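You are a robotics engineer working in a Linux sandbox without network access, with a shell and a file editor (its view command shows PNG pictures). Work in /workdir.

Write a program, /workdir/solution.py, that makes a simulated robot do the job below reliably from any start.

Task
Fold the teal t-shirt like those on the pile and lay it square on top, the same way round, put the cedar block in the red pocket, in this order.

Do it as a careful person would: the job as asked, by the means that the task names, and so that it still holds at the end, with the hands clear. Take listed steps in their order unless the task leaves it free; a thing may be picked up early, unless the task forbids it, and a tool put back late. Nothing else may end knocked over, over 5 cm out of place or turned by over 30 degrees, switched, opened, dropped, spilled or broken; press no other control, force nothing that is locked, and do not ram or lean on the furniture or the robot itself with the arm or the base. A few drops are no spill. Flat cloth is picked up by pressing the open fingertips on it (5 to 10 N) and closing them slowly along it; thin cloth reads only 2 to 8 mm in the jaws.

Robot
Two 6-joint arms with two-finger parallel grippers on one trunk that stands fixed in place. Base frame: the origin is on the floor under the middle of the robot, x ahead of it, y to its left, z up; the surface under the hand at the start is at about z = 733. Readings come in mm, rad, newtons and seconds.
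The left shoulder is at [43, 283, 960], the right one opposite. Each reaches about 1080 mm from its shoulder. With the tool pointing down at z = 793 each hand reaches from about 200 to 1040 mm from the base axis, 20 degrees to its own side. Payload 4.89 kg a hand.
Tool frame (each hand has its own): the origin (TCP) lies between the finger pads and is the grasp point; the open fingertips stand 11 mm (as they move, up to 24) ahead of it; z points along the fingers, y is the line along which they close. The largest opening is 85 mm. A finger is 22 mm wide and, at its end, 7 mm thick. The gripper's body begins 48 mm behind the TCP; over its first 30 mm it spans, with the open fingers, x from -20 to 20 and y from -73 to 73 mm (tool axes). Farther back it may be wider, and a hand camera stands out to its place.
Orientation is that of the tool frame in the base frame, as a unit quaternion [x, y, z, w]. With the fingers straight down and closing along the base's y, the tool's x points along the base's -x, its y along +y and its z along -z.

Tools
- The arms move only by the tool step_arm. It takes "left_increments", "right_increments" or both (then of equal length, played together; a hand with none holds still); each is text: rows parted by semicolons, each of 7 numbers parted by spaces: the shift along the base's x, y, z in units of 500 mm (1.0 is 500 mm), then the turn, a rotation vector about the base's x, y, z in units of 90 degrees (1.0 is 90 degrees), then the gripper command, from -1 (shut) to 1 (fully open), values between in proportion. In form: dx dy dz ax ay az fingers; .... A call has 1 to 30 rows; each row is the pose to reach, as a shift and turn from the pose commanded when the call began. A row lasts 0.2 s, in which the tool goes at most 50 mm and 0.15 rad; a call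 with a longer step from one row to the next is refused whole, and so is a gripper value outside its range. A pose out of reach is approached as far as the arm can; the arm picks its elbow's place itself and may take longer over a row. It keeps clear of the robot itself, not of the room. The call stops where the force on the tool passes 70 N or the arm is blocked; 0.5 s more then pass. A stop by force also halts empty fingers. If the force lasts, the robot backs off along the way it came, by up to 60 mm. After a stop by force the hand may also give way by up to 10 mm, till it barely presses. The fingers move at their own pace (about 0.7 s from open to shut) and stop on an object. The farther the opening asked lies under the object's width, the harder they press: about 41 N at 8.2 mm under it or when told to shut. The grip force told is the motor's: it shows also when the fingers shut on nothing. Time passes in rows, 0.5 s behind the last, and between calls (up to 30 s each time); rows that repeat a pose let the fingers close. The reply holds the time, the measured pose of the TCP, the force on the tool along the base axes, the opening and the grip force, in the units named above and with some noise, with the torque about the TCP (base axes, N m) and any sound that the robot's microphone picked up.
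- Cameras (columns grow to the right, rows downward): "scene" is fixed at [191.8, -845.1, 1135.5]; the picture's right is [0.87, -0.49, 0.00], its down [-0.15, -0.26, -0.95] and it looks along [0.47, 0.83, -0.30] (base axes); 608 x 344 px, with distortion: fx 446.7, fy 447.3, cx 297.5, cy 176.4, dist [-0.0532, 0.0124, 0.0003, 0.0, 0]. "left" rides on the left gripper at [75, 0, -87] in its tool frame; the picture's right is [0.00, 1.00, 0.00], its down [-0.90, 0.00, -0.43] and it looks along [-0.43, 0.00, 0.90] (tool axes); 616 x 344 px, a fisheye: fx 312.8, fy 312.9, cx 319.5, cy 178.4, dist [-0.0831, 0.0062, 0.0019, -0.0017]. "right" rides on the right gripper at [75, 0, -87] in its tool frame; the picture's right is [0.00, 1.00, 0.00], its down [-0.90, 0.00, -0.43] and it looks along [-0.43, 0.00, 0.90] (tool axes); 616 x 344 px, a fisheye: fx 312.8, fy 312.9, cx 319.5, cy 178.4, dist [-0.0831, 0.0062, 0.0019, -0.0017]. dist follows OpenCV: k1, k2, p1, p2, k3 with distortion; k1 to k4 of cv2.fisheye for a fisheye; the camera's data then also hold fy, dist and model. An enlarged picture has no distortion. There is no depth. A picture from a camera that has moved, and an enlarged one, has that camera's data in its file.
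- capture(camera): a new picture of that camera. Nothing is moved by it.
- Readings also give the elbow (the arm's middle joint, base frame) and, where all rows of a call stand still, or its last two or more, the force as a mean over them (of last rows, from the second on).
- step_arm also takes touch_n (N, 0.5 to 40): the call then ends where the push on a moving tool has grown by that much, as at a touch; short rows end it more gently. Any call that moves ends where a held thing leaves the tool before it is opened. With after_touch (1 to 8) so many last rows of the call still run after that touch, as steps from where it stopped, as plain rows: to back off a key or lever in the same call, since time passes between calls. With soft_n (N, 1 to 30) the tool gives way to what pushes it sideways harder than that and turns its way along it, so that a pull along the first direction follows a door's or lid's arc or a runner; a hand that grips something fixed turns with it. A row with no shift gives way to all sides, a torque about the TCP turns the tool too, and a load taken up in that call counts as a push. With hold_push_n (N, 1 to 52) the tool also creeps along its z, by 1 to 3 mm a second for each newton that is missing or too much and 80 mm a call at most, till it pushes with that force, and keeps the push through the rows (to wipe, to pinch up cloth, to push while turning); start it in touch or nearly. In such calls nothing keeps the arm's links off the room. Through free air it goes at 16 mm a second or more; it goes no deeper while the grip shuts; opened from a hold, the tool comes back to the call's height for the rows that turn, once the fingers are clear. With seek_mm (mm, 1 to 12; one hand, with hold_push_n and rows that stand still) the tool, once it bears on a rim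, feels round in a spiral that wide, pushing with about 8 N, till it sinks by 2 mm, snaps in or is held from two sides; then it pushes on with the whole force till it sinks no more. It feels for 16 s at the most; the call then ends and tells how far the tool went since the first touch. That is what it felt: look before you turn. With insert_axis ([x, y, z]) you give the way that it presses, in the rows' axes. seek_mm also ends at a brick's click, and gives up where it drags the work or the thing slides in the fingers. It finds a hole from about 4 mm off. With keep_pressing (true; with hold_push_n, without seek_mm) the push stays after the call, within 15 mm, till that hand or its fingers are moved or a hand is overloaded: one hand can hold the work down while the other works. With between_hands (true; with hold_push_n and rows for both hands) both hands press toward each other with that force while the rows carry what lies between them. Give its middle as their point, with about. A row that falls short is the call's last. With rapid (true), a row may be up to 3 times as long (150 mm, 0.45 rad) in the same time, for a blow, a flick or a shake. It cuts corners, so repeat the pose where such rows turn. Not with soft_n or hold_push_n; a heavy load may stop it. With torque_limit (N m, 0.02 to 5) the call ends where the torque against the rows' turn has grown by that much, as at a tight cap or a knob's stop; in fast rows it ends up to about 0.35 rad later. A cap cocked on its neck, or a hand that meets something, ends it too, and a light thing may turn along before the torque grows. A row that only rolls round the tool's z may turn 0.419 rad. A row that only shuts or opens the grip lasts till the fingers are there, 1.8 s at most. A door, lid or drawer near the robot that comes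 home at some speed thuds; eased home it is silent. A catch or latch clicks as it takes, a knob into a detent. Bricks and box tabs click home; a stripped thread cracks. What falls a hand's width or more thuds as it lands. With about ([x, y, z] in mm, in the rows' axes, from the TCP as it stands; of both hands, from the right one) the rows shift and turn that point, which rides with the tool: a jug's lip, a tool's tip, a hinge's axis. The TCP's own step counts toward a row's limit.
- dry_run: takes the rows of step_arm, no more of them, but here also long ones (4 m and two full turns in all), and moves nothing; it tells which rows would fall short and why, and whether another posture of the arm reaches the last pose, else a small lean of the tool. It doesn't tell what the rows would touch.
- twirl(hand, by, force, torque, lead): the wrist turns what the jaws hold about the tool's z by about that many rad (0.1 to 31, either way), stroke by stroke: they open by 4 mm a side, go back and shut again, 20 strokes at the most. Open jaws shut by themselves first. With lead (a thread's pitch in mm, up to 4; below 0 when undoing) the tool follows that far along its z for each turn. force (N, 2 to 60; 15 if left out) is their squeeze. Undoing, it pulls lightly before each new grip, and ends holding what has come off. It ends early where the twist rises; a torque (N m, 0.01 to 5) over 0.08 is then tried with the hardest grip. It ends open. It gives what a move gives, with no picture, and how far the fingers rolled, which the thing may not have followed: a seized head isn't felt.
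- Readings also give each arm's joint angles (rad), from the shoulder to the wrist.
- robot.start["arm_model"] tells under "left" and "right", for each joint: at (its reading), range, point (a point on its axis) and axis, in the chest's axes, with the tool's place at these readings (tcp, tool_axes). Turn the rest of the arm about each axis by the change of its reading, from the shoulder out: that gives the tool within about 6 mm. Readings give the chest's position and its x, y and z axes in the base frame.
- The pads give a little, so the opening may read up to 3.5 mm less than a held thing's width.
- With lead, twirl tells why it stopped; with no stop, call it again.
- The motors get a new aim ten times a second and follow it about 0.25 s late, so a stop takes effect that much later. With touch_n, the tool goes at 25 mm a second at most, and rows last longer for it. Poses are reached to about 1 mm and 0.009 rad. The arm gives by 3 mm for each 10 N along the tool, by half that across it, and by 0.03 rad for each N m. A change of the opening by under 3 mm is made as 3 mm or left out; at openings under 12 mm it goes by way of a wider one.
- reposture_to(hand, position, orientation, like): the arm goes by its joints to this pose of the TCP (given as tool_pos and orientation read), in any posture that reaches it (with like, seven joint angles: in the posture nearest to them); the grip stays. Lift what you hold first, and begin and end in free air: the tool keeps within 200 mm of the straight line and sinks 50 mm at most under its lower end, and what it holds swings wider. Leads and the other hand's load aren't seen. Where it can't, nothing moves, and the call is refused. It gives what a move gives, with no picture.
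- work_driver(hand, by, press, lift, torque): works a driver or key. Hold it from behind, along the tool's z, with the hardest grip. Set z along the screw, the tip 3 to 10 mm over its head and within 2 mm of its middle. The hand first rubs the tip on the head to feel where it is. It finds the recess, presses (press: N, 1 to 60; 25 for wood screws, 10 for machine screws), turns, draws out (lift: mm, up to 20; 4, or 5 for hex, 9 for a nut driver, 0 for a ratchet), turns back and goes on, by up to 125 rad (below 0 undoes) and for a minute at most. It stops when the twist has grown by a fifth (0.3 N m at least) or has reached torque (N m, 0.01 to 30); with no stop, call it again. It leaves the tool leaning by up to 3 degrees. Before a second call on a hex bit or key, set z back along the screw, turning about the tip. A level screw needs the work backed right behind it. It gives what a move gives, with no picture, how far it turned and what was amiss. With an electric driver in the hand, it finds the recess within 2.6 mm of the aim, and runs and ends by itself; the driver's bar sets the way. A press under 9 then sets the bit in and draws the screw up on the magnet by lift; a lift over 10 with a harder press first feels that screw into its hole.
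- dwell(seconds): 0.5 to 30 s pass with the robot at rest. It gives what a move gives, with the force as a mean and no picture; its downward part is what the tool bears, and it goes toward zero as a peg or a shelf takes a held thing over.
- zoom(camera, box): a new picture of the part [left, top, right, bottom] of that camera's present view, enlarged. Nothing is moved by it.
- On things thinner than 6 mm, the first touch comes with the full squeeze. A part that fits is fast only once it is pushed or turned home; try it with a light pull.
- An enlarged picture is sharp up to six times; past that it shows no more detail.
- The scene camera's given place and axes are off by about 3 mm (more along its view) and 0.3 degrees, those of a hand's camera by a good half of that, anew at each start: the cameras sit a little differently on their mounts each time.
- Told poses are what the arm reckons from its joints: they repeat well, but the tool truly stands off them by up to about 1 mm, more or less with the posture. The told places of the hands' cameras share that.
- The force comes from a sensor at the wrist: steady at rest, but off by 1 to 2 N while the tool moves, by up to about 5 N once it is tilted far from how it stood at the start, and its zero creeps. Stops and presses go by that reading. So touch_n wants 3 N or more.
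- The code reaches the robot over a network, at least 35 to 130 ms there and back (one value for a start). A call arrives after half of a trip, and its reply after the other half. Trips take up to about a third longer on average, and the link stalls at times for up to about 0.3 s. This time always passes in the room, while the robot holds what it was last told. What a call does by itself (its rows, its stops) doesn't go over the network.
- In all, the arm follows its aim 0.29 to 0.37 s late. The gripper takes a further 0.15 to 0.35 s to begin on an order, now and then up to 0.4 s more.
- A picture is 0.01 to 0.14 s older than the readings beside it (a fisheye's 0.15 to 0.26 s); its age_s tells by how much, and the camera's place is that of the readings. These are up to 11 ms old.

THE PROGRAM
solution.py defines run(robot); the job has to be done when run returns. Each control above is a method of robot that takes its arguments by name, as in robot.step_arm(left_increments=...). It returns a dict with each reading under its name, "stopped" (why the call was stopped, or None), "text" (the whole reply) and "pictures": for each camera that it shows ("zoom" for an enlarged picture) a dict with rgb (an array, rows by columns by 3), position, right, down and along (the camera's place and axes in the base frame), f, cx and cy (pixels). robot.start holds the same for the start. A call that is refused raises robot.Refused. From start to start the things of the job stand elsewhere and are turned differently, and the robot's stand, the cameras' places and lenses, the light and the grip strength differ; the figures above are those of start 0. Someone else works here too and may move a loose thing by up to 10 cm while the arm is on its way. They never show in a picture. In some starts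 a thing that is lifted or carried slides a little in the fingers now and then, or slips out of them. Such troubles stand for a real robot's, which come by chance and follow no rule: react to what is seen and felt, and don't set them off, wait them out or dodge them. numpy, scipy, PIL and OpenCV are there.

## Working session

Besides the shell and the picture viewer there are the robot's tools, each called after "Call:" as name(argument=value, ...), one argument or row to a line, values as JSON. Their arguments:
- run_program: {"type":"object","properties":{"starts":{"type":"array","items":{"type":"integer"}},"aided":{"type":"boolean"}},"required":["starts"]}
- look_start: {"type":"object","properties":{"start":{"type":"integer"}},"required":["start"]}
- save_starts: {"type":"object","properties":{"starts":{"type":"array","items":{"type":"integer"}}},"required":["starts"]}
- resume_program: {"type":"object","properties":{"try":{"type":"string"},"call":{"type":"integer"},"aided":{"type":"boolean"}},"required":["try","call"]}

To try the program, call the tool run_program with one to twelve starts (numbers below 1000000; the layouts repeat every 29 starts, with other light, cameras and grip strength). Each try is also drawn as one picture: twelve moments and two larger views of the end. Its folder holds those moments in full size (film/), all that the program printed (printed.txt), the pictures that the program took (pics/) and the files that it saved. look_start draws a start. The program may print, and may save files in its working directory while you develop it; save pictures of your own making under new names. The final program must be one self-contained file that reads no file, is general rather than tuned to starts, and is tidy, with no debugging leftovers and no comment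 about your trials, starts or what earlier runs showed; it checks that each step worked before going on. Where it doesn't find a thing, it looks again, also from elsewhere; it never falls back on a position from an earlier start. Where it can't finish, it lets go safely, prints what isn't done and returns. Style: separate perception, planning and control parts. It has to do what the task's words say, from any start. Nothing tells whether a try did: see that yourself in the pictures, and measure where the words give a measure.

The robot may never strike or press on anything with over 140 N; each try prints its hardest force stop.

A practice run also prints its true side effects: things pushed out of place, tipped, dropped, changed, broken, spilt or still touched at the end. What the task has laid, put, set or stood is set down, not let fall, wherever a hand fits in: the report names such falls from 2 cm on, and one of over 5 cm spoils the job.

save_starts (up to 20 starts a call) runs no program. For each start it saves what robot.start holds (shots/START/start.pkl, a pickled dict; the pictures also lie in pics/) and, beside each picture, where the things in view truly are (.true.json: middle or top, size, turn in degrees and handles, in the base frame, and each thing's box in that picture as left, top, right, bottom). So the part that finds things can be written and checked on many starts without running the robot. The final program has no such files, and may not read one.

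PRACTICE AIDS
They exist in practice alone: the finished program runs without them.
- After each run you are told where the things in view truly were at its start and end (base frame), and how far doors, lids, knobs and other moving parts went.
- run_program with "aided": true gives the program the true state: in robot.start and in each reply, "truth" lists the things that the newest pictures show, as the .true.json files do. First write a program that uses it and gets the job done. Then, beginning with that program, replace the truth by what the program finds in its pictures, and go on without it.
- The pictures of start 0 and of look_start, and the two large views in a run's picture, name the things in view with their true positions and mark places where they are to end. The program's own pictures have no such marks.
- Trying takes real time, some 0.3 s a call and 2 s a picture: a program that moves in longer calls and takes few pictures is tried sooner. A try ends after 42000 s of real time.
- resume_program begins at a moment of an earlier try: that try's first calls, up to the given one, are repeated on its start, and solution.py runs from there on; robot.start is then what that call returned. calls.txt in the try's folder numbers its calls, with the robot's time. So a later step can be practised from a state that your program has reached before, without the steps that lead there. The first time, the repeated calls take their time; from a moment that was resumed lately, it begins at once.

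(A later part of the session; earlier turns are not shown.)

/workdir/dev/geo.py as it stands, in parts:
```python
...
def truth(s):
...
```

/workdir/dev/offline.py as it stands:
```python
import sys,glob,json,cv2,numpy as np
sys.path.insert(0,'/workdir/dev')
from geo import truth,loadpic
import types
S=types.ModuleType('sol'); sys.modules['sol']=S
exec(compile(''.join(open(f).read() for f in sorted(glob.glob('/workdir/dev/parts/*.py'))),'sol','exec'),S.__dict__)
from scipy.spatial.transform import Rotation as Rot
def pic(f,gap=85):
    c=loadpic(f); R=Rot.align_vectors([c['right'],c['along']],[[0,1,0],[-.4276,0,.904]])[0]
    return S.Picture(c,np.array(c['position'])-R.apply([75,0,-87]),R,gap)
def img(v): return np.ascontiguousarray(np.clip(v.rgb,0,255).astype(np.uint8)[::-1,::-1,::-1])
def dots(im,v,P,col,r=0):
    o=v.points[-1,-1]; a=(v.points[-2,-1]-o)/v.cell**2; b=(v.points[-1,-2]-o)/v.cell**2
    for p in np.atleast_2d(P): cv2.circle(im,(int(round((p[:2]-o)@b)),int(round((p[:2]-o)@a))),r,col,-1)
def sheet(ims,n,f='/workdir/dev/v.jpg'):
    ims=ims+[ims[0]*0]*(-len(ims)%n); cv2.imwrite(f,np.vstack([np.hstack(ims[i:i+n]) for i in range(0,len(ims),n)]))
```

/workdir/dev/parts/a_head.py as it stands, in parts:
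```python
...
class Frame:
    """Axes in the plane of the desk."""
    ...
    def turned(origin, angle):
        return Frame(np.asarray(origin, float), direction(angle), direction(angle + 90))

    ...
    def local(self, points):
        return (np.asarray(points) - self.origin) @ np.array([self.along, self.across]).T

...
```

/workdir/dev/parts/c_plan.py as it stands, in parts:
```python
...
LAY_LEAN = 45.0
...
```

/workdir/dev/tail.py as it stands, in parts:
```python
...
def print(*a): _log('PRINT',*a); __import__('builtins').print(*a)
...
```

Call:
run_program(
  starts=[60,62,68,70,73,74,75,77,78,80,83,86],
  aided=true,
)

```text
start 60: the program ran to its end; ended at 17 s after 16 calls; force stops 0; side effects: none; picture: runs/014_start60/film.png
truly, at the start (base frame, mm): teal t-shirt middle [741.0, -44.0, 742.0], its own corners (two of the hem, then the upper outer ends) [[942.0, -243.0, 741.0], [993.0, 87.0, 741.0], [653.0, 210.0, 741.0], [584.0, -263.0, 741.0]], the middle of its top edge [552.0, -35.0, 741.0], 100% lying open; cedar block middle [784.0, -365.0, 753.0], turned 159.0 degrees; red pocket top [578.0, 369.0, 744.0], turned -97.0 degrees; shallow basket middle [578.0, -428.0, 764.0], turned -96.0 degrees; folded teal t-shirt middle [754.0, 384.0, 773.0]; keeping tray middle [716.0, 393.0, 747.0], turned -97.0 degrees; folded teal t-shirt middle [749.0, 391.0, 753.0]; numbering press knob middle [800.0, -486.0, 814.0], turned to -0.0 degrees (shut 0.0, open 18.0); numbering press middle [803.0, -486.0, 782.0], turned -96.0 degrees; desk right top drawer middle [625.0, -299.0, 586.0], slid to 0.0 (shut 0.0, open 360.0); sleeved postcard middle [946.0, 303.0, 740.0], turned -95.0 degrees
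truly, at the end (base frame, mm): teal t-shirt middle [741.0, -44.0, 742.0], its own corners (two of the hem, then the upper outer ends) [[942.0, -243.0, 741.0], [993.0, 87.0, 741.0], [653.0, 210.0, 741.0], [584.0, -263.0, 741.0]], the middle of its top edge [552.0, -35.0, 741.0], 100% lying open; cedar block middle [784.0, -365.0, 753.0], turned 159.0 degrees; red pocket top [578.0, 369.0, 744.0], turned -97.0 degrees; numbering press knob middle [800.0, -486.0, 814.0], turned to -0.0 degrees (shut 0.0, open 18.0); shallow basket middle [578.0, -428.0, 764.0], turned -96.0 degrees; numbering press middle [803.0, -486.0, 782.0], turned -96.0 degrees
truly, parts that move: numbering press knob turns from 0 (shut) to 18 (open) degrees: -0 at the start, -0 to -0 on the way, -0 at the end; desk right top drawer slides from 0 (shut) to 360 (open) mm: 0 at the start, 0 to 0 on the way, 0 at the end; postal scale tare key slides from 0 (shut) to 3 (open) mm: -0 at the start, -0 to -0 on the way, -0 at the end; library seal press lever turns from 0 (shut) to 26 (open) degrees: -0 at the start, -0 to -0 on the way, -0 at the end; postage printer print key slides from 0 (shut) to 3 (open) mm: -0 at the start, -0 to -0 on the way, -0 at the end
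Not done: the shirt and the pile were not both found

start 62: the program ran to its end; ended at 257 s after 163 calls; force stops 0; side effects: none; picture: runs/014_start62/film.png
truly, at the start (base frame, mm): teal t-shirt middle [784.0, 34.0, 723.0], its own corners (two of the hem, then the upper outer ends) [[552.0, 198.0, 722.0], [555.0, -135.0, 723.0], [908.0, -208.0, 723.0], [903.0, 278.0, 722.0]], the middle of its top edge [972.0, 45.0, 722.0], 100% lying open; cedar block middle [859.0, -292.0, 735.0], turned 176.0 degrees; red pocket top [580.0, 411.0, 726.0], turned -96.0 degrees; folded teal t-shirt middle [756.0, 429.0, 754.0]; shallow basket middle [622.0, -364.0, 746.0], turned -94.0 degrees; keeping tray middle [718.0, 437.0, 729.0], turned -96.0 degrees; numbering press knob middle [846.0, -412.0, 796.0], turned to -0.0 degrees (shut 0.0, open 18.0); folded teal t-shirt middle [750.0, 435.0, 734.0]; numbering press middle [850.0, -412.0, 764.0], turned -94.0 degrees
truly, at the end (base frame, mm): teal t-shirt middle [753.0, 434.0, 777.0], its own corners (two of the hem, then the upper outer ends) [[852.0, 458.0, 766.0], [847.0, 392.0, 776.0], [780.0, 470.0, 781.0], [748.0, 427.0, 767.0]], the middle of its top edge [863.0, 423.0, 765.0], 25% lying open; cedar block middle [584.0, 409.0, 743.0], turned 174.0 degrees; red pocket top [580.0, 411.0, 726.0], turned -96.0 degrees; shallow basket middle [620.0, -381.0, 746.0], turned -92.0 degrees; keeping tray middle [718.0, 437.0, 729.0], turned -96.0 degrees; folded teal t-shirt middle [756.0, 429.0, 753.0]; folded teal t-shirt middle [750.0, 435.0, 734.0]; numbering press knob middle [846.0, -412.0, 796.0], turned to -0.0 degrees (shut 0.0, open 18.0); numbering press middle [850.0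, -412.0, 764.0], turned -94.0 degrees
truly, parts that move: numbering press knob turns from 0 (shut) to 18 (open) degrees: -0 at the start, -0 to -0 on the way, -0 at the end; desk right top drawer slides from 0 (shut) to 360 (open) mm: 26.9 at the start, 26.9 to 26.9 on the way, 26.9 at the end; postal scale tare key slides from 0 (shut) to 3 (open) mm: -0 at the start, -0 to -0 on the way, -0 at the end; desk right second drawer slides from 0 (shut) to 360 (open) mm: 66.9 at the start, 66.9 to 66.9 on the way, 66.9 at the end; library seal press lever turns from 0 (shut) to 26 (open) degrees: -0 at the start, -0 to -0 on the way, -0 at the end; postage printer print key slides from 0 (shut) to 3 (open) mm: -0 at the start, -0 to -0 on the way, -0 at the end; sleeve heat sealer bar turns from 0 (shut) to 24 (open) degrees: -0 at the start, -0 to -0 on the way, -0 at the end; library seal press seal die slides from 0 (shut) to 16 (open) mm: -0 at the start, -0 to -0 on the way, -0 at the end

start 68: the program ran to its end; ended at 80 s after 55 calls; force stops 0; side effects: fair tee is still touched; picture: runs/014_start68/film.png
truly, at the start (base frame, mm): teal t-shirt middle [816.0, 201.0, 739.0], its own corners (two of the hem, then the upper outer ends) [[552.0, 310.0, 738.0], [628.0, -14.0, 739.0], [985.0, -19.0, 740.0], [870.0, 473.0, 740.0]], the middle of its top edge [1013.0, 247.0, 738.0], 100% lying open; cedar block middle [884.0, -111.0, 751.0], turned -174.0 degrees; red pocket top [574.0, 548.0, 742.0], turned -85.0 degrees; shallow basket middle [719.0, -215.0, 762.0], turned -85.0 degrees; folded teal t-shirt middle [743.0, 599.0, 770.0]; keeping tray middle [704.0, 599.0, 745.0], turned -85.0 degrees; folded teal t-shirt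 middle [736.0, 604.0, 750.0]; numbering press knob middle [947.0, -227.0, 812.0], turned to -0.0 degrees (shut 0.0, open 18.0)
truly, at the end (base frame, mm): teal t-shirt middle [756.0, 181.0, 741.0], its own corners (two of the hem, then the upper outer ends) [[842.0, -42.0, 745.0], [658.0, -57.0, 746.0], [533.0, 269.0, 739.0], [725.0, 291.0, 746.0]], the middle of its top edge [763.0, 382.0, 738.0], 80% lying open; cedar block middle [884.0, -111.0, 751.0], turned -174.0 degrees; red pocket top [574.0, 548.0, 742.0], turned -85.0 degrees; shallow basket middle [719.0, -215.0, 762.0], turned -85.0 degrees; desk right top drawer middle [739.0, -79.0, 583.0], slid to 0.0 (shut 0.0, open 360.0); numbering press knob middle [947.0, -227.0, 812.0], turned to -0.0 degrees (shut 0.0, open 18.0); numbering press middle [951.0, -227.0, 780.0], turned -85.0 degrees; keeping tray middle [704.0, 599.0, 745.0], turned -85.0 degrees; folded teal t-shirt middle [743.0, 599.0, 770.0]; folded teal t-shirt middle [736.0, 604.0, 750.0]
truly, parts that move: numbering press knob turns from 0 (shut) to 18 (open) degrees: -0 at the start, -0 to -0 on the way, -0 at the end; postal scale tare key slides from 0 (shut) to 3 (open) mm: -0 at the start, -0 to -0 on the way, -0 at the end; library seal press lever turns from 0 (shut) to 26 (open) degrees: -0 at the start, -0 to -0 on the way, -0 at the end; library seal press seal die slides from 0 (shut) to 16 (open) mm: -0 at the start, -0 to -0 on the way, -0 at the end; postage printer print key slides from 0 (shut) to 3 (open) mm: -0 at the start, -0 to -0 on the way, -0 at the end; sleeve heat sealer bar turns from 0 (shut) to 24 (open) degrees: -0 at the start, -0 to -0 on the way, -0 at the end; desk right top drawer slides from 0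 (shut) to 360 (open) mm: 0 at the start, 0 to 0 on the way, 0 at the end
Not done: a pinch missed the cloth

start 70: the program ran to its end; ended at 40 s after 30 calls; force stops 0; side effects: none; picture: runs/014_start70/film.png
truly, at the start (base frame, mm): teal t-shirt middle [701.0, 125.0, 724.0], its own corners (two of the hem, then the upper outer ends) [[471.0, 292.0, 722.0], [469.0, -40.0, 723.0], [819.0, -82.0, 724.0], [819.0, 375.0, 723.0]], the middle of its top edge [901.0, 121.0, 722.0], 100% lying open; cedar block middle [815.0, -176.0, 735.0], turned -174.0 degrees; red pocket top [448.0, 424.0, 726.0], turned -81.0 degrees; folded teal t-shirt middle [613.0, 485.0, 754.0]; keeping tray middle [574.0, 484.0, 729.0], turned -81.0 degrees; folded teal t-shirt middle [606.0, 490.0, 734.0]; shallow basket middle [607.0, -276.0, 746.0], turned -83.0 degrees; sleeved postcard middle [813.0, 503.0, 721.0], turned -83.0 degrees; numbering press knob middle [840.0, -299.0, 796.0], turned to -0.0 degrees (shut 0.0, open 18.0)
truly, at the end (base frame, mm): teal t-shirt middle [701.0, 125.0, 724.0], its own corners (two of the hem, then the upper outer ends) [[471.0, 292.0, 722.0], [469.0, -40.0, 724.0], [819.0, -82.0, 725.0], [819.0, 375.0, 724.0]], the middle of its top edge [902.0, 122.0, 722.0], 100% lying open; cedar block middle [815.0, -176.0, 735.0], turned -174.0 degrees; red pocket top [448.0, 424.0, 726.0], turned -81.0 degrees; postal scale tare key middle [972.0, 79.0, 743.0], slid to -0.0 (shut 0.0, open 3.0); postal scale middle [1072.0, 158.0, 745.0], turned -84.0 degrees; outgoing mail tray middle [1045.0, 396.0, 738.0], turned -84.0 degrees; keeping tray middle [574.0, 484.0, 729.0], turned -81.0 degrees; folded teal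 t-shirt middle [613.0, 485.0, 754.0]; sleeved postcard middle [813.0, 503.0, 721.0], turned -83.0 degrees; folded teal t-shirt middle [606.0, 490.0, 734.0]; postage printer print key middle [1083.0, -62.0, 851.0], slid to -0.0 (shut 0.0, open 3.0); postage printer middle [1095.0, -61.0, 783.0], turned -84.0 degrees; picture postcard middle [1210.0, 253.0, 1029.0], turned -84.0 degrees; supply box middle [472.0, -22.0, 519.0], turned -91.0 degrees; picture postcard middle [1193.0, 412.0, 1029.0], turned -84.0 degrees; sleeve heat sealer bar middle [1032.0, 646.0, 817.0], turned to -0.0 degrees (shut 0.0, open 24.0)
truly, parts that move: numbering press knob turns from 0 (shut) to 18 (open) degrees: -0 at the start, -0 to -0 on the way, -0 at the end; postage printer print key slides from 0 (shut) to 3 (open) mm: -0 at the start, -0 to -0 on the way, -0 at the end; desk right top drawer slides from 0 (shut) to 360 (open) mm: 37.2 at the start, 37.2 to 37.2 on the way, 37.2 at the end; postal scale tare key slides from 0 (shut) to 3 (open) mm: -0 at the start, -0 to -0 on the way, -0 at the end; library seal press lever turns from 0 (shut) to 26 (open) degrees: -0 at the start, -0 to -0 on the way, -0 at the end; sleeve heat sealer bar turns from 0 (shut) to 24 (open) degrees: -0 at the start, -0 to -0 on the way, -0 at the end
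Not done: the shirt has been moved

start 73: the program ran to its end; ended at 75 s after 55 calls; force stops 0; side effects: fair tee is still touched; picture: runs/014_start73/film.png
truly, at the start (base frame, mm): teal t-shirt middle [810.0, -28.0, 730.0], its own corners (two of the hem, then the upper outer ends) [[607.0, 173.0, 730.0], [555.0, -156.0, 730.0], [884.0, -295.0, 731.0], [962.0, 204.0, 731.0]], the middle of its top edge [1010.0, -59.0, 730.0], 100% lying open; cedar block middle [824.0, -349.0, 742.0], turned 174.0 degrees; red pocket top [626.0, 380.0, 733.0], turned -98.0 degrees; folded teal t-shirt middle [802.0, 390.0, 762.0]; keeping tray middle [764.0, 400.0, 736.0], turned -98.0 degrees; folded teal t-shirt middle [797.0, 396.0, 742.0]; shallow basket middle [629.0, -414.0, 753.0], turned -97.0 degrees
truly, at the end (base frame, mm): teal t-shirt middle [763.0, -28.0, 732.0], its own corners (two of the hem, then the upper outer ends) [[657.0, 204.0, 730.0], [855.0, 188.0, 736.0], [725.0, -133.0, 735.0], [537.0, -113.0, 729.0]], the middle of its top edge [767.0, -226.0, 730.0], 77% lying open; cedar block middle [824.0, -349.0, 742.0], turned 174.0 degrees; red pocket top [626.0, 380.0, 733.0], turned -98.0 degrees; keeping tray middle [764.0, 400.0, 736.0], turned -98.0 degrees; folded teal t-shirt middle [802.0, 390.0, 762.0]; folded teal t-shirt middle [797.0, 396.0, 742.0]; desk right top drawer middle [677.0, -285.0, 575.0], slid to 0.0 (shut 0.0, open 360.0); shallow basket middle [629.0, -414.0, 753.0], turned -97.0 degrees; sleeved postcard middle [1002.0, 315.0, 729.0], turned -96.0 degrees; slide box middle [582.0, -116.0, 334.0], turned -99.0 degrees; slide box middle [576.0, -189.0, 334.0], turned -95.0 degrees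; desk right second drawer middle [645.0, -281.0, 372.0], slid to 31.9 (shut 0.0, open 360.0)
truly, parts that move: desk right top drawer slides from 0 (shut) to 360 (open) mm: 0 at the start, 0 to 0 on the way, 0 at the end; postal scale tare key slides from 0 (shut) to 3 (open) mm: -0 at the start, -0 to -0 on the way, -0 at the end; numbering press knob turns from 0 (shut) to 18 (open) degrees: -0 at the start, -0 to -0 on the way, -0 at the end; library seal press lever turns from 0 (shut) to 26 (open) degrees: -0 at the start, -0 to -0 on the way, -0 at the end; postage printer print key slides from 0 (shut) to 3 (open) mm: -0 at the start, -0 to -0 on the way, -0 at the end; desk right second drawer slides from 0 (shut) to 360 (open) mm: 31.9 at the start, 31.9 to 31.9 on the way, 31.9 at the end
Not done: a pinch missed the cloth

start 74: the program ran to its end; ended at 105 s after 76 calls; force stops 0; side effects: none; picture: runs/014_start74/film.png
truly, at the start (base frame, mm): teal t-shirt middle [853.0, 19.0, 727.0], its own corners (two of the hem, then the upper outer ends) [[1078.0, -159.0, 726.0], [1086.0, 174.0, 726.0], [740.0, 264.0, 726.0], [767.0, -61.0, 746.0]], the middle of its top edge [651.0, 14.0, 726.0], 98% lying open; cedar block middle [928.0, -310.0, 738.0], turned 175.0 degrees; red pocket top [647.0, 391.0, 729.0], turned -89.0 degrees; shallow basket middle [724.0, -392.0, 749.0], turned -91.0 degrees; folded teal t-shirt middle [819.0, 430.0, 758.0]; keeping tray middle [780.0, 433.0, 732.0], turned -89.0 degrees; folded teal t-shirt middle [813.0, 435.0, 738.0]; numbering press knob middle [957.0, -426.0, 799.0], turned to -0.0 degrees (shut 0.0, open 18.0); numbering press middle [961.0, -426.0, 767.0], turned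 -90.0 degrees; desk right top drawer middle [704.0, -258.0, 571.0], slid to 59.6 (shut 0.0, open 360.0)
truly, at the end (base frame, mm): teal t-shirt middle [670.0, -21.0, 729.0], its own corners (two of the hem, then the upper outer ends) [[567.0, 129.0, 660.0], [669.0, 205.0, 729.0], [643.0, -126.0, 730.0], [719.0, -99.0, 748.0]], the middle of its top edge [713.0, -207.0, 726.0], 56% lying open; cedar block middle [928.0, -310.0, 738.0], turned 175.0 degrees; red pocket top [647.0, 391.0, 729.0], turned -89.0 degrees; keeping tray middle [780.0, 433.0, 732.0], turned -89.0 degrees; folded teal t-shirt middle [819.0, 430.0, 758.0]; folded teal t-shirt middle [813.0, 435.0, 738.0]; sleeved postcard middle [1018.0, 374.0, 725.0], turned 91.0 degrees
truly, parts that move: numbering press knob turns from 0 (shut) to 18 (open) degrees: -0 at the start, -0 to -0 on the way, -0 at the end; desk right top drawer slides from 0 (shut) to 360 (open) mm: 59.6 at the start, 59.6 to 59.6 on the way, 59.6 at the end; postal scale tare key slides from 0 (shut) to 3 (open) mm: -0 at the start, -0 to -0 on the way, -0 at the end; desk right second drawer slides from 0 (shut) to 360 (open) mm: 0 at the start, 0 to 0 on the way, 0 at the end; library seal press lever turns from 0 (shut) to 26 (open) degrees: -0 at the start, -0 to -0 on the way, -0 at the end; postage printer print key slides from 0 (shut) to 3 (open) mm: -0 at the start, -0 to -0 on the way, -0 at the end; sleeve heat sealer bar turns from 0 (shut) to 24 (open) degrees: -0 at the start, -0 to -0 on the way, -0 at the end
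Not done: the shirt has been moved

start 75: the program ran to its end; ended at 248 s after 163 calls; force stops 0; side effects: none; picture: runs/014_start75/film.png
truly, at the start (base frame, mm): teal t-shirt middle [728.0, 82.0, 742.0], its own corners (two of the hem, then the upper outer ends) [[541.0, 299.0, 741.0], [463.0, -25.0, 742.0], [780.0, -190.0, 743.0], [898.0, 301.0, 743.0]], the middle of its top edge [925.0, 35.0, 741.0], 100% lying open; cedar block middle [805.0, -242.0, 754.0], turned 174.0 degrees; red pocket top [522.0, 486.0, 745.0], turned -94.0 degrees; folded teal t-shirt middle [697.0, 508.0, 773.0]; folded teal t-shirt middle [691.0, 514.0, 753.0]; keeping tray middle [658.0, 516.0, 748.0], turned -94.0 degrees; shallow basket middle [564.0, -334.0, 765.0], turned -93.0 degrees; sleeved postcard middle [898.0, 437.0, 740.0], turned -92.0 degrees; numbering press knob middle [795.0, -358.0, 815.0], turned to -0.0 degrees (shut 0.0, open 18.0)
truly, at the end (base frame, mm): teal t-shirt middle [681.0, 509.0, 795.0], its own corners (two of the hem, then the upper outer ends) [[778.0, 545.0, 785.0], [773.0, 474.0, 789.0], [715.0, 550.0, 802.0], [694.0, 499.0, 785.0]], the middle of its top edge [796.0, 502.0, 785.0], 27% lying open; cedar block middle [524.0, 483.0, 762.0], turned 175.0 degrees; red pocket top [522.0, 486.0, 745.0], turned -94.0 degrees; shallow basket middle [564.0, -334.0, 765.0], turned -93.0 degrees; folded teal t-shirt middle [697.0, 508.0, 772.0]; keeping tray middle [658.0, 516.0, 748.0], turned -94.0 degrees; numbering press knob middle [795.0, -358.0, 815.0], turned to -0.0 degrees (shut 0.0, open 18.0); folded teal t-shirt middle [691.0, 514.0, 753.0]; numbering press middle [799.0, -358.0, 783.0],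 turned -93.0 degrees
truly, parts that move: numbering press knob turns from 0 (shut) to 18 (open) degrees: -0 at the start, -0 to -0 on the way, -0 at the end; postage printer print key slides from 0 (shut) to 3 (open) mm: -0 at the start, -0 to -0 on the way, -0 at the end; postal scale tare key slides from 0 (shut) to 3 (open) mm: -0 at the start, -0 to -0 on the way, -0 at the end; desk right top drawer slides from 0 (shut) to 360 (open) mm: 0 at the start, 0 to 0 on the way, 0 at the end; desk right second drawer slides from 0 (shut) to 360 (open) mm: 0 at the start, 0 to 0 on the way, 0 at the end; library seal press lever turns from 0 (shut) to 26 (open) degrees: -0 at the start, -0 to -0 on the way, -0 at the end; library seal press seal die slides from 0 (shut) to 16 (open) mm: -0 at the start, -0 to -0 on the way, -0 at the end; sleeve heat sealer bar turns from 0 (shut) to 24 (open) degrees: -0 at the start, -0 to -0 on the way, -0 at the end

start 77: the program ran to its end; ended at 105 s after 68 calls; force stops 0; side effects: tee basket is still touched; picture: runs/014_start77/film.png
truly, at the start (base frame, mm): teal t-shirt middle [721.0, 168.0, 732.0], its own corners (two of the hem, then the upper outer ends) [[459.0, 283.0, 732.0], [528.0, -43.0, 733.0], [885.0, -55.0, 733.0], [781.0, 439.0, 733.0]], the middle of its top edge [919.0, 210.0, 732.0], 100% lying open; cedar block middle [829.0, -140.0, 744.0], turned -177.0 degrees; red pocket top [460.0, 530.0, 735.0], turned -86.0 degrees; shallow basket middle [627.0, -224.0, 755.0], turned -83.0 degrees; folded teal t-shirt middle [630.0, 577.0, 764.0]; keeping tray middle [591.0, 578.0, 738.0], turned -86.0 degrees; folded teal t-shirt middle [624.0, 582.0, 744.0]; numbering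 press knob middle [861.0, -257.0, 805.0], turned to -0.0 degrees (shut 0.0, open 18.0); numbering press middle [864.0, -257.0, 773.0], turned -84.0 degrees; sleeved postcard middle [831.0, 544.0, 731.0], turned 97.0 degrees; desk right top drawer middle [649.0, -113.0, 577.0], slid to 0.0 (shut 0.0, open 360.0)
truly, at the end (base frame, mm): teal t-shirt middle [691.0, 145.0, 737.0], its own corners (two of the hem, then the upper outer ends) [[724.0, -80.0, 740.0], [689.0, -82.0, 743.0], [725.0, 255.0, 760.0], [624.0, 257.0, 737.0]], the middle of its top edge [669.0, 344.0, 732.0], 52% lying open; cedar block middle [829.0, -140.0, 744.0], turned -177.0 degrees; shallow basket middle [636.0, -222.0, 755.0], turned -83.0 degrees; numbering press knob middle [861.0, -257.0, 805.0], turned to -0.0 degrees (shut 0.0, open 18.0); numbering press middle [864.0, -257.0, 773.0], turned -84.0 degrees; postal scale tare key middle [992.0, 121.0, 752.0], slid to -0.0 (shut 0.0, open 3.0); postage printer print key middle [1103.0, -20.0, 860.0], slid to -0.0 (shut 0.0, open 3.0); postage printer middle [1115.0, -19.0, 793.0], turned -84.0 degrees; postcard bundle middle [1151.0, -231.0, 763.0], turned -77.0 degrees; postal scale middle [1091.0, 200.0, 754.0], turned -84.0 degrees; postcard bundle middle [1156.0, -235.0, 741.0], turned -94.0 degrees; postcard bundle middle [1163.0, -240.0, 785.0], turned -103.0 degrees
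truly, parts that move: numbering press knob turns from 0 (shut) to 18 (open) degrees: -0 at the start, -0 to -0 on the way, -0 at the end; desk right top drawer slides from 0 (shut) to 360 (open) mm: 0 at the start, 0 to 0 on the way, 0 at the end; postage printer print key slides from 0 (shut) to 3 (open) mm: -0 at the start, -0 to -0 on the way, -0 at the end; postal scale tare key slides from 0 (shut) to 3 (open) mm: -0 at the start, -0 to -0 on the way, -0 at the end; library seal press lever turns from 0 (shut) to 26 (open) degrees: -0 at the start, -0 to -0 on the way, -0 at the end; library seal press seal die slides from 0 (shut) to 16 (open) mm: -0 at the start, -0 to -0 on the way, -0 at the end; sleeve heat sealer bar turns from 0 (shut) to 24 (open) degrees: -0 at the start, -0 to -0 on the way, -0 at the end
Not done: a hand did not get where it was sent

start 78: the program ran to its end; ended at 79 s after 55 calls; force stops 0; side effects: fair tee is still touched; picture: runs/014_start78/film.png
truly, at the start (base frame, mm): teal t-shirt middle [663.0, 73.0, 724.0], its own corners (two of the hem, then the upper outer ends) [[889.0, -94.0, 723.0], [886.0, 236.0, 723.0], [537.0, 315.0, 723.0], [669.0, -42.0, 741.0]], the middle of its top edge [459.0, 60.0, 723.0], 96% lying open; cedar block middle [717.0, -253.0, 735.0], turned -154.0 degrees; red pocket top [441.0, 450.0, 726.0], turned -90.0 degrees; folded teal t-shirt middle [614.0, 484.0, 755.0]; folded teal t-shirt middle [608.0, 490.0, 735.0]; keeping tray middle [575.0, 489.0, 729.0], turned -90.0 degrees; shallow basket middle [534.0, -339.0, 746.0], turned -90.0 degrees; numbering press knob middle [760.0, -373.0, 796.0], turned to -0.0 degrees (shut 0.0, open 18.0); sleeved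 postcard middle [823.0, 426.0, 722.0], turned 91.0 degrees
truly, at the end (base frame, mm): teal t-shirt middle [637.0, 26.0, 726.0], its own corners (two of the hem, then the upper outer ends) [[524.0, 255.0, 727.0], [682.0, 252.0, 731.0], [604.0, -91.0, 730.0], [429.0, -81.0, 723.0]], the middle of its top edge [665.0, -173.0, 723.0], 75% lying open; cedar block middle [717.0, -253.0, 735.0], turned -154.0 degrees; red pocket top [441.0, 450.0, 726.0], turned -90.0 degrees; keeping tray middle [575.0, 489.0, 729.0], turned -90.0 degrees; folded teal t-shirt middle [614.0, 484.0, 755.0]; folded teal t-shirt middle [608.0, 490.0, 735.0]; shallow basket middle [534.0, -339.0, 746.0], turned -90.0 degrees; sleeved postcard middle [823.0, 426.0, 722.0], turned 91.0 degrees; numbering press knob middle [760.0, -373.0, 796.0], turned to -0.0 degrees (shut 0.0, open 18.0); numbering press middle [764.0, -373.0, 764.0], turned -90.0 degrees
truly, parts that move: numbering press knob turns from 0 (shut) to 18 (open) degrees: -0 at the start, -0 to -0 on the way, -0 at the end; postage printer print key slides from 0 (shut) to 3 (open) mm: -0 at the start, -0 to -0 on the way, -0 at the end; postal scale tare key slides from 0 (shut) to 3 (open) mm: -0 at the start, -0 to -0 on the way, -0 at the end; library seal press lever turns from 0 (shut) to 26 (open) degrees: -0 at the start, -0 to -0 on the way, -0 at the end; sleeve heat sealer bar turns from 0 (shut) to 24 (open) degrees: -0 at the start, -0 to -0 on the way, -0 at the end; desk right top drawer slides from 0 (shut) to 360 (open) mm: 0 at the start, 0 to 0 on the way, 0 at the end
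Not done: a pinch missed the cloth

start 80: the program ran to its end; ended at 247 s after 164 calls; force stops 0; side effects: none; picture: runs/014_start80/film.png
truly, at the start (base frame, mm): teal t-shirt middle [747.0, -40.0, 733.0], its own corners (two of the hem, then the upper outer ends) [[559.0, 179.0, 731.0], [487.0, -147.0, 732.0], [808.0, -304.0, 732.0], [876.0, 62.0, 753.0]], the middle of its top edge [947.0, -76.0, 731.0], 99% lying open; cedar block middle [807.0, -348.0, 744.0], turned 177.0 degrees; red pocket top [534.0, 391.0, 735.0], turned -92.0 degrees; shallow basket middle [615.0, -392.0, 755.0], turned -91.0 degrees; numbering press knob middle [840.0, -470.0, 805.0], turned to -0.0 degrees (shut 0.0, open 18.0); folded teal t-shirt middle [709.0, 420.0, 763.0]; folded teal t-shirt middle [703.0, 426.0, 743.0]; keeping tray middle [670.0, 426.0, 738.0], turned -92.0 degrees; numbering press middle [843.0, -470.0, 773.0], turned -90.0 degrees; sleeved postcard middle [902.0, 330.0, 730.0], turned -89.0 degrees
truly, at the end (base frame, mm): teal t-shirt middle [699.0, 421.0, 784.0], its own corners (two of the hem, then the upper outer ends) [[803.0, 449.0, 778.0], [790.0, 390.0, 781.0], [729.0, 469.0, 792.0], [718.0, 383.0, 783.0]], the middle of its top edge [801.0, 413.0, 775.0], 26% lying open; cedar block middle [537.0, 390.0, 752.0], turned 178.0 degrees; red pocket top [534.0, 391.0, 735.0], turned -92.0 degrees; shallow basket middle [584.0, -384.0, 755.0], turned -81.0 degrees; keeping tray middle [670.0, 426.0, 738.0], turned -92.0 degrees; folded teal t-shirt middle [709.0, 420.0, 762.0]; folded teal t-shirt middle [703.0, 426.0, 743.0]; numbering press knob middle [840.0, -470.0, 805.0], turned to -0.0 degrees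 (shut 0.0, open 18.0); numbering press middle [843.0, -470.0, 773.0], turned -90.0 degrees
truly, parts that move: numbering press knob turns from 0 (shut) to 18 (open) degrees: -0 at the start, -0 to -0 on the way, -0 at the end; library seal press lever turns from 0 (shut) to 26 (open) degrees: -0 at the start, -0 to -0 on the way, -0 at the end; postal scale tare key slides from 0 (shut) to 3 (open) mm: -0 at the start, -0 to -0 on the way, -0 at the end; postage printer print key slides from 0 (shut) to 3 (open) mm: -0 at the start, -0 to -0 on the way, -0 at the end; library seal press seal die slides from 0 (shut) to 16 (open) mm: -0 at the start, -0 to -0 on the way, -0 at the end; desk right top drawer slides from 0 (shut) to 360 (open) mm: 0 at the start, 0 to 0 on the way, 0 at the end; desk right second drawer slides from 0 (shut) to 360 (open) mm: 66.2 at the start, 66.2 to 66.2 on the way, 66.2 at the end; sleeve heat sealer bar turns from 0 (shut) to 24 (open) degrees: -0 at the start, -0 to -0 on the way, -0 at the end

start 83: the program ran to its end; ended at 38 s after 27 calls; force stops 0; side effects: none; picture: runs/014_start83/film.png
truly, at the start (base frame, mm): teal t-shirt middle [793.0, 223.0, 723.0], its own corners (two of the hem, then the upper outer ends) [[534.0, 337.0, 723.0], [603.0, 12.0, 723.0], [962.0, 4.0, 724.0], [859.0, 471.0, 732.0]], the middle of its top edge [987.0, 270.0, 723.0], 100% lying open; cedar block middle [894.0, -86.0, 735.0], turned -154.0 degrees; red pocket top [536.0, 553.0, 726.0], turned -82.0 degrees; folded teal t-shirt middle [702.0, 613.0, 755.0]; keeping tray middle [663.0, 612.0, 729.0], turned -82.0 degrees; folded teal t-shirt middle [695.0, 618.0, 735.0]
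truly, at the end (base frame, mm): teal t-shirt middle [793.0, 223.0, 724.0], its own corners (two of the hem, then the upper outer ends) [[534.0, 337.0, 723.0], [603.0, 12.0, 725.0], [962.0, 5.0, 724.0], [858.0, 472.0, 732.0]], the middle of its top edge [987.0, 270.0, 723.0], 100% lying open; cedar block middle [894.0, -86.0, 735.0], turned -154.0 degrees; red pocket top [536.0, 553.0, 726.0], turned -82.0 degrees; postal scale tare key middle [1065.0, 174.0, 743.0], slid to -0.0 (shut 0.0, open 3.0); sleeved postcard middle [905.0, 598.0, 722.0], turned 97.0 degrees; outgoing mail tray middle [1137.0, 492.0, 738.0], turned -84.0 degrees; postal scale middle [1164.0, 253.0, 745.0], turned -84.0 degrees; folded teal t-shirt middle [702.0, 613.0, 755.0]; folded teal t-shirt middle [695.0, 618.0, 735.0]; keeping tray middle [663.0, 612.0, 729.0], turned -82.0 degrees; postage printer print key middle [1176.0, 33.0, 851.0], slid to -0.0 (shut 0.0, open 3.0); sleeve heat sealer bar middle [1124.0, 742.0, 817.0], turned to -0.0 degrees (shut 0.0, open 24.0); lot ticket middle [887.0, 767.0, 722.0], turned -86.0 degrees; postage printer middle [1188.0, 35.0, 783.0], turned -84.0 degrees; sleeve heat sealer middle [1113.0, 741.0, 759.0], turned -84.0 degrees; desk right top drawer middle [722.0, -59.0, 568.0], slid to 0.0 (shut 0.0, open 360.0)
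truly, parts that move: numbering press knob turns from 0 (shut) to 18 (open) degrees: -0 at the start, -0 to -0 on the way, -0 at the end; postal scale tare key slides from 0 (shut) to 3 (open) mm: -0 at the start, -0 to -0 on the way, -0 at the end; library seal press lever turns from 0 (shut) to 26 (open) degrees: -0 at the start, -0 to -0 on the way, -0 at the end; postage printer print key slides from 0 (shut) to 3 (open) mm: -0 at the start, -0 to -0 on the way, -0 at the end; sleeve heat sealer bar turns from 0 (shut) to 24 (open) degrees: -0 at the start, -0 to -0 on the way, -0 at the end; desk right top drawer slides from 0 (shut) to 360 (open) mm: 0 at the start, 0 to 0 on the way, 0 at the end
Not done: a move was cut short: stopped in row 10 (left hand): the arm was blocked (arm near the other arm); the commanded pose is now the measured one

start 86: the program ran to its end; ended at 157 s after 102 calls; force stops 0; side effects: none; picture: runs/014_start86/film.png
truly, at the start (base frame, mm): teal t-shirt middle [679.0, 69.0, 736.0], its own corners (two of the hem, then the upper outer ends) [[460.0, 253.0, 735.0], [435.0, -79.0, 736.0], [774.0, -191.0, 737.0], [812.0, 312.0, 737.0]], the middle of its top edge [881.0, 54.0, 735.0], 100% lying open; cedar block middle [784.0, -240.0, 748.0], turned -164.0 degrees; red pocket top [429.0, 423.0, 739.0], turned -85.0 degrees; shallow basket middle [572.0, -342.0, 759.0], turned -86.0 degrees; folded teal t-shirt middle [599.0, 473.0, 767.0]; numbering press knob middle [800.0, -360.0, 809.0], turned to -0.0 degrees (shut 0.0, open 18.0); keeping tray middle [560.0, 474.0, 742.0], turned -85.0 degrees; folded teal t-shirt middle [592.0, 478.0, 747.0]; numbering press middle [804.0, -360.0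, 777.0], turned -86.0 degrees
truly, at the end (base frame, mm): teal t-shirt middle [596.0, 474.0, 795.0], its own corners (two of the hem, then the upper outer ends) [[657.0, 506.0, 782.0], [693.0, 450.0, 790.0], [622.0, 526.0, 808.0], [617.0, 452.0, 801.0]], the middle of its top edge [709.0, 485.0, 781.0], 25% lying open; cedar block middle [784.0, -240.0, 748.0], turned -164.0 degrees; red pocket top [429.0, 423.0, 739.0], turned -85.0 degrees; keeping tray middle [560.0, 474.0, 742.0], turned -85.0 degrees; folded teal t-shirt middle [599.0, 473.0, 767.0]; folded teal t-shirt middle [592.0, 478.0, 747.0]; shallow basket middle [565.0, -356.0, 759.0], turned -90.0 degrees; sleeved postcard middle [805.0, 442.0, 734.0], turned -85.0 degrees; lot ticket middle [794.0, 612.0, 734.0], turned -88.0 degrees; numbering press knob middle [800.0, -360.0, 809.0], turned to -0.0 degrees (shut 0.0, open 18.0); numbering press middle [804.0, -360.0, 777.0], turned -86.0 degrees
truly, parts that move: numbering press knob turns from 0 (shut) to 18 (open) degrees: -0 at the start, -0 to -0 on the way, -0 at the end; postage printer print key slides from 0 (shut) to 3 (open) mm: -0 at the start, -0 to -0 on the way, -0 at the end; postal scale tare key slides from 0 (shut) to 3 (open) mm: -0 at the start, -0 to -0 on the way, -0 at the end; desk right top drawer slides from 0 (shut) to 360 (open) mm: 0 at the start, 0 to 0 on the way, 0 at the end; desk right second drawer slides from 0 (shut) to 360 (open) mm: 0 at the start, 0 to 0 on the way, 0 at the end; library seal press lever turns from 0 (shut) to 26 (open) degrees: -0 at the start, -0 to -0 on the way, -0 at the end; sleeve heat sealer bar turns from 0 (shut) to 24 (open) degrees: -0 at the start, -0 to -0 on the way,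 -0 at the end
Not done: a hand did not get where it was sent
```

```bash
cd /workdir && python3 dev/show.py 2,3,5,6,8 '^(var|T|half|strip|packet|stack|grip)' | cut -c1-900
```

```text
# 60 var 30 12 0 38 0 22 0 84 36 45 30 1; TROUBLE survey the shirt and the pile were not both found t17 survey; 
# 62 var 30 12 40 0 0 22 35 70 28 45 43 1; grip l 2.8 r 3.6; T4 mid 4 top 18; half 100.8 turn -0.6; grip r 2.4 l 2.0; T6 mid 6 top 40; strip len 425.5 hemw 197.9 w 192.0; grip l 4.0 r 3.2; T13 mid 11 top 34; packet 208.4 195.7; grip l 7.2; stack -112.3 -92.5 133.7 95.7 pile 108.0 89.4; TS mid 20 top 47 c 8 3 neck 115 3 hem 101 33 102 -27 cor -67 -92 134 -39 127 61 -75 91; stack -112.3 -91.0 130.2 96.8 pile 108.0 89.4; TS mid 16 top 35 c 7 4 neck 117 2 hem 103 36 104 -30 cor -82 -85 134 -40 129 66 -79 93; 
# 68 var 22 9 40 0 0 16 35 84 26 52 38 1; grip r 4.1 l 3.6; T4 mid 5 top 21; half 95.2 turn -0.3; TROUBLE _confirm_cloth a pinch missed the cloth t80 _confirm_cloth stopped in row 3 (left hand) the held thing left the tool; the commanded pose is now the measured one; 
# 70 var 22 9 0 30 0 16 0 60 26 52 50 1; TROUBLE fold_first_side the shirt has been moved t39 fold_first_side>come_down_on; 
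# 73 var 24 10 50 0 1 10 25 84 36 45 30 1; grip l 3.8 r 3.1; T4 mid 4 top 19; half 96.9 turn 1.3; TROUBLE _confirm_cloth a pinch missed the cloth t75 _confirm_cloth; 
# 74 var 22 9 25 30 0 16 20 70 28 45 43 1; grip r 2.8; grip l 2.8; T4 mid 7 top 26; half 76.1 turn -2.3; grip r 1.5 l 2.0; T6 mid 5 top 35; strip len 423.6 hemw 171.0 w 194.2; TROUBLE fold_hem_up the shirt has been moved t105 fold_hem_up>come_down_on; 
# 75 var 30 12 0 38 0 22 0 84 26 52 38 1; grip l 3.6 r 3.6; T4 mid 4 top 18; half 99.6 turn -1.0; grip r 2.4 l 3.2; T6 mid 7 top 33; strip len 425.2 hemw 172.8 w 187.5; grip l 6.9 r 4.1; T13 mid 11 top 45; packet 203.3 189.5; grip l 8.8; stack -112.7 -105.0 119.7 97.9 pile 108.7 90.5; TS mid 20 top 54 c -6 -1 neck 105 -3 hem 87 40 88 -30 cor -89 -95 93 -86 106 73 -84 91; stack -112.9 -104.4 119.7 96.0 pile 108.7 90.5; TS mid 15 top 32 c -7 -1 neck 108 -1 hem 88 40 87 -31 cor -95 -93 99 -82 108 76 -97 90; 
# 77 var 30 12 40 0 0 22 35 60 26 52 50 1; grip r 4.1 l 3.6; T4 mid 5 top 21; half 93.6 turn 1.0; grip l 3.2 r 2.0; T6 mid 7 top 34; strip len 432.4 hemw 173.6 w 177.0; TROUBLE fold_hem_up a hand did not get where it was sent t105 fold_hem_up>come_down_on>move>follow; 
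# 78 var 22 9 40 0 0 16 35 84 36 45 30 1; grip r 3.2 l 2.8; T4 mid 5 top 24; half 86.7 turn -0.7; TROUBLE _confirm_cloth a pinch missed the cloth t79 _confirm_cloth; 
# 80 var 22 9 0 30 0 16 0 70 28 45 43 1; grip l 2.8 r 3.2; T4 mid 4 top 20; half 96.7 turn -0.0; grip r 1.6 l 2.3; T6 mid 6 top 29; strip len 421.4 hemw 175.5 w 186.2; grip l 1.6 r 2.8; T13 mid 11 top 36; packet 203.5 193.1; grip l 7.6; stack -112.1 -95.4 125.5 96.9 pile 108.3 90.2; TS mid 18 top 44 c -2 -1 neck 97 -8 hem 99 27 87 -30 cor 94 -78 131 35 -75 97 -91 -88; stack -112.3 -97.4 127.4 96.8 pile 108.3 90.2; TS mid 14 top 33 c -4 -2 neck 98 -8 hem 100 28 88 -31 cor 95 -80 132 38 -80 98 -101 -90; 
# 83 var 24 10 50 0 1 10 25 84 26 52 38 1; TROUBLE fold_first_side a move was cut short stopped in row 10 (left hand) the arm was blocked (arm near the other arm); the commanded pose is now the measured one t38 fold_first_side>come_down_on>follow stops so far 1 stopped in row 10 (left hand) the arm was; 
# 86 var 22 9 25 30 0 16 20 60 26 52 50 1; grip l 4.8 r 3.3; T4 mid 4 top 17; half 97.2 turn 0.1; grip r 1.9 l 1.9; T6 mid 6 top 39; strip len 427.3 hemw 192.6 w 188.9; grip l 3.7 r 3.0; T13 mid 11 top 37; packet 211.9 189.9; grip l 8.1; TROUBLE lay_on_pile a hand did not get where it was sent t157 lay_on_pile>let_go>follow "left hand out of reach approached as far as the arm can row 4 (row 4 the arm would meet the robots body; short by 16.0 mm and 0.0 rad)"; 
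```

View /workdir/dev/v.jpg

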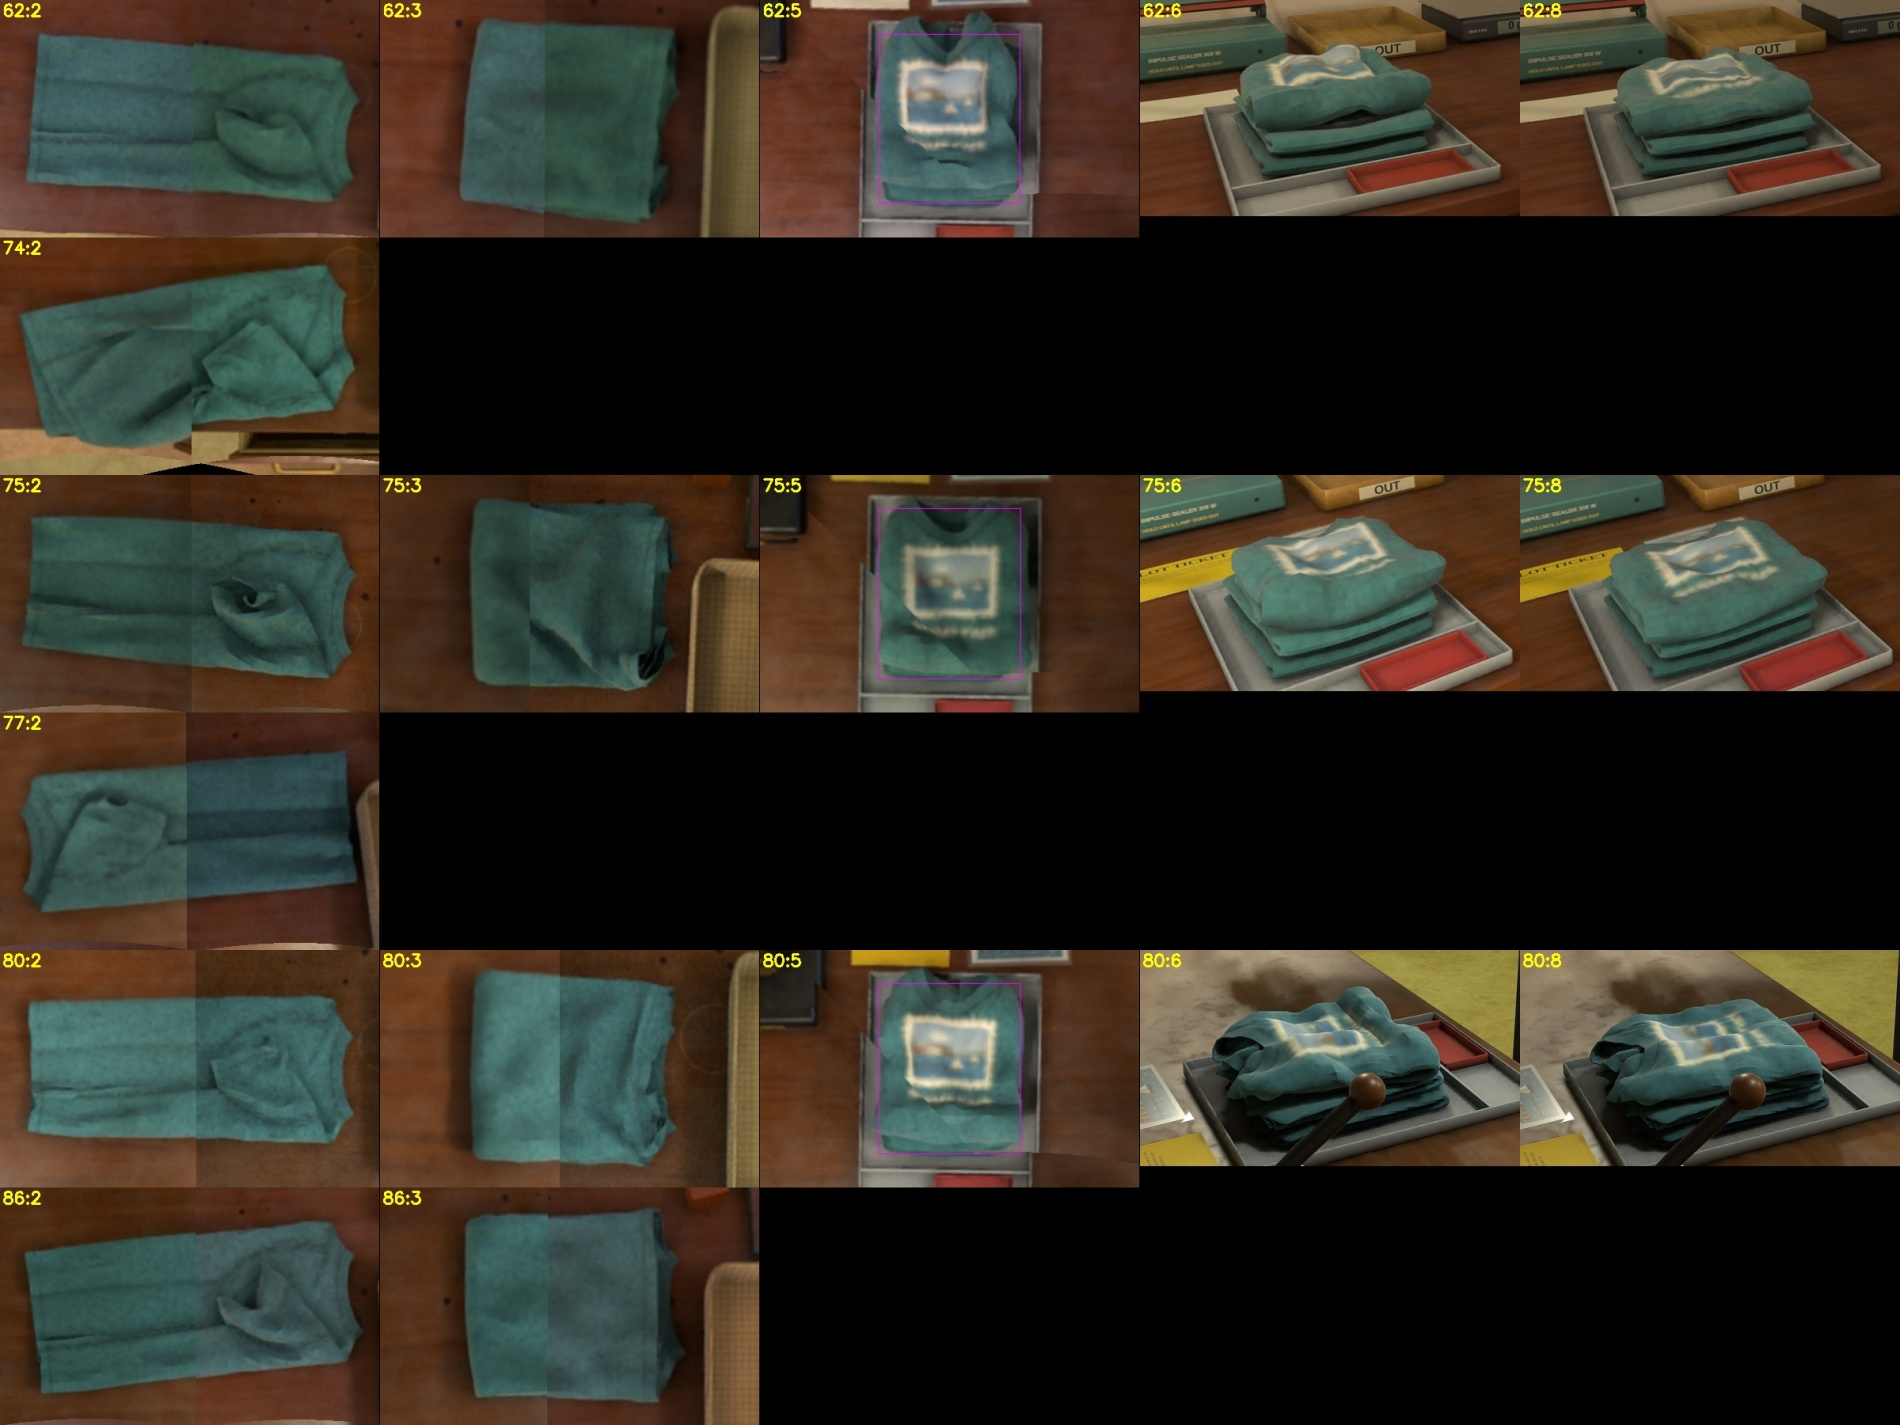

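```bash
cd /workdir
python3 dev/show.py 0,1 xxx >/dev/null; cd dev; python3 - <<'E'
from offline import *
A=np.array
for s in range(29):
    t=truth(s)
    if 'shallow basket' not in t: continue
    f=S.Frame.turned(A(t['folded teal t-shirt']['centre'][:2]),t['keeping tray']['yaw']+91); b=t['shallow basket']
    print(s,f.local(b['centre'][:2]).round(),f.local(t['teal t-shirt']['centre'][:2]).round(),end=' | ')
print(b)
E
```

```text
0 [-119. -827.] [  25. -429.] | 1 [-135. -792.] [  14. -397.] | 2 [ -90. -826.] [  32. -427.] | 3 [-110. -841.] [  25. -428.] | 4 [ -64. -802.] [  62. -391.] | 5 [-100. -797.] [  25. -394.] | 6 [ -93. -811.] [  42. -408.] | 7 [-123. -785.] [  16. -387.] | 8 [-113. -820.] [  36. -409.] | 9 [-145. -806.] [   5. -412.] | 10 [-109. -807.] [  31. -403.] | 12 [-138. -748.] [  24. -370.] | 13 [-132. -798.] [  26. -396.] | 14 [ -88. -832.] [  35. -427.] | 15 [ -74. -819.] [  59. -414.] | 17 [ -89. -848.] [  53. -424.] | 18 [-125. -813.] [  14. -413.] | 19 [ -73. -798.] [  55. -415.] | 20 [ -94. -821.] [  42. -412.] | 21 [ -78. -809.] [  54. -403.] | 22 [ -80. -815.] [  46. -459.] | 23 [ -97. -838.] [  33. -420.] | 24 [-115. -822.] [  22. -420.] | 26 [ -54. -822.] [  46. -397.] | 27 [ -81. -819.] [  37. -415.] | 28 [-112. -808.] [  37. -410.] | {'name': 'shallow basket', 'centre': [572.0, -342.0, 759.0], 'size': [234.0, 260.0, 50.0], 'yaw': -86.0, 'tilt': 0, 'foot_top_z': [734.0, 784.0], 'box': [50, -61, 269, 172]}
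```

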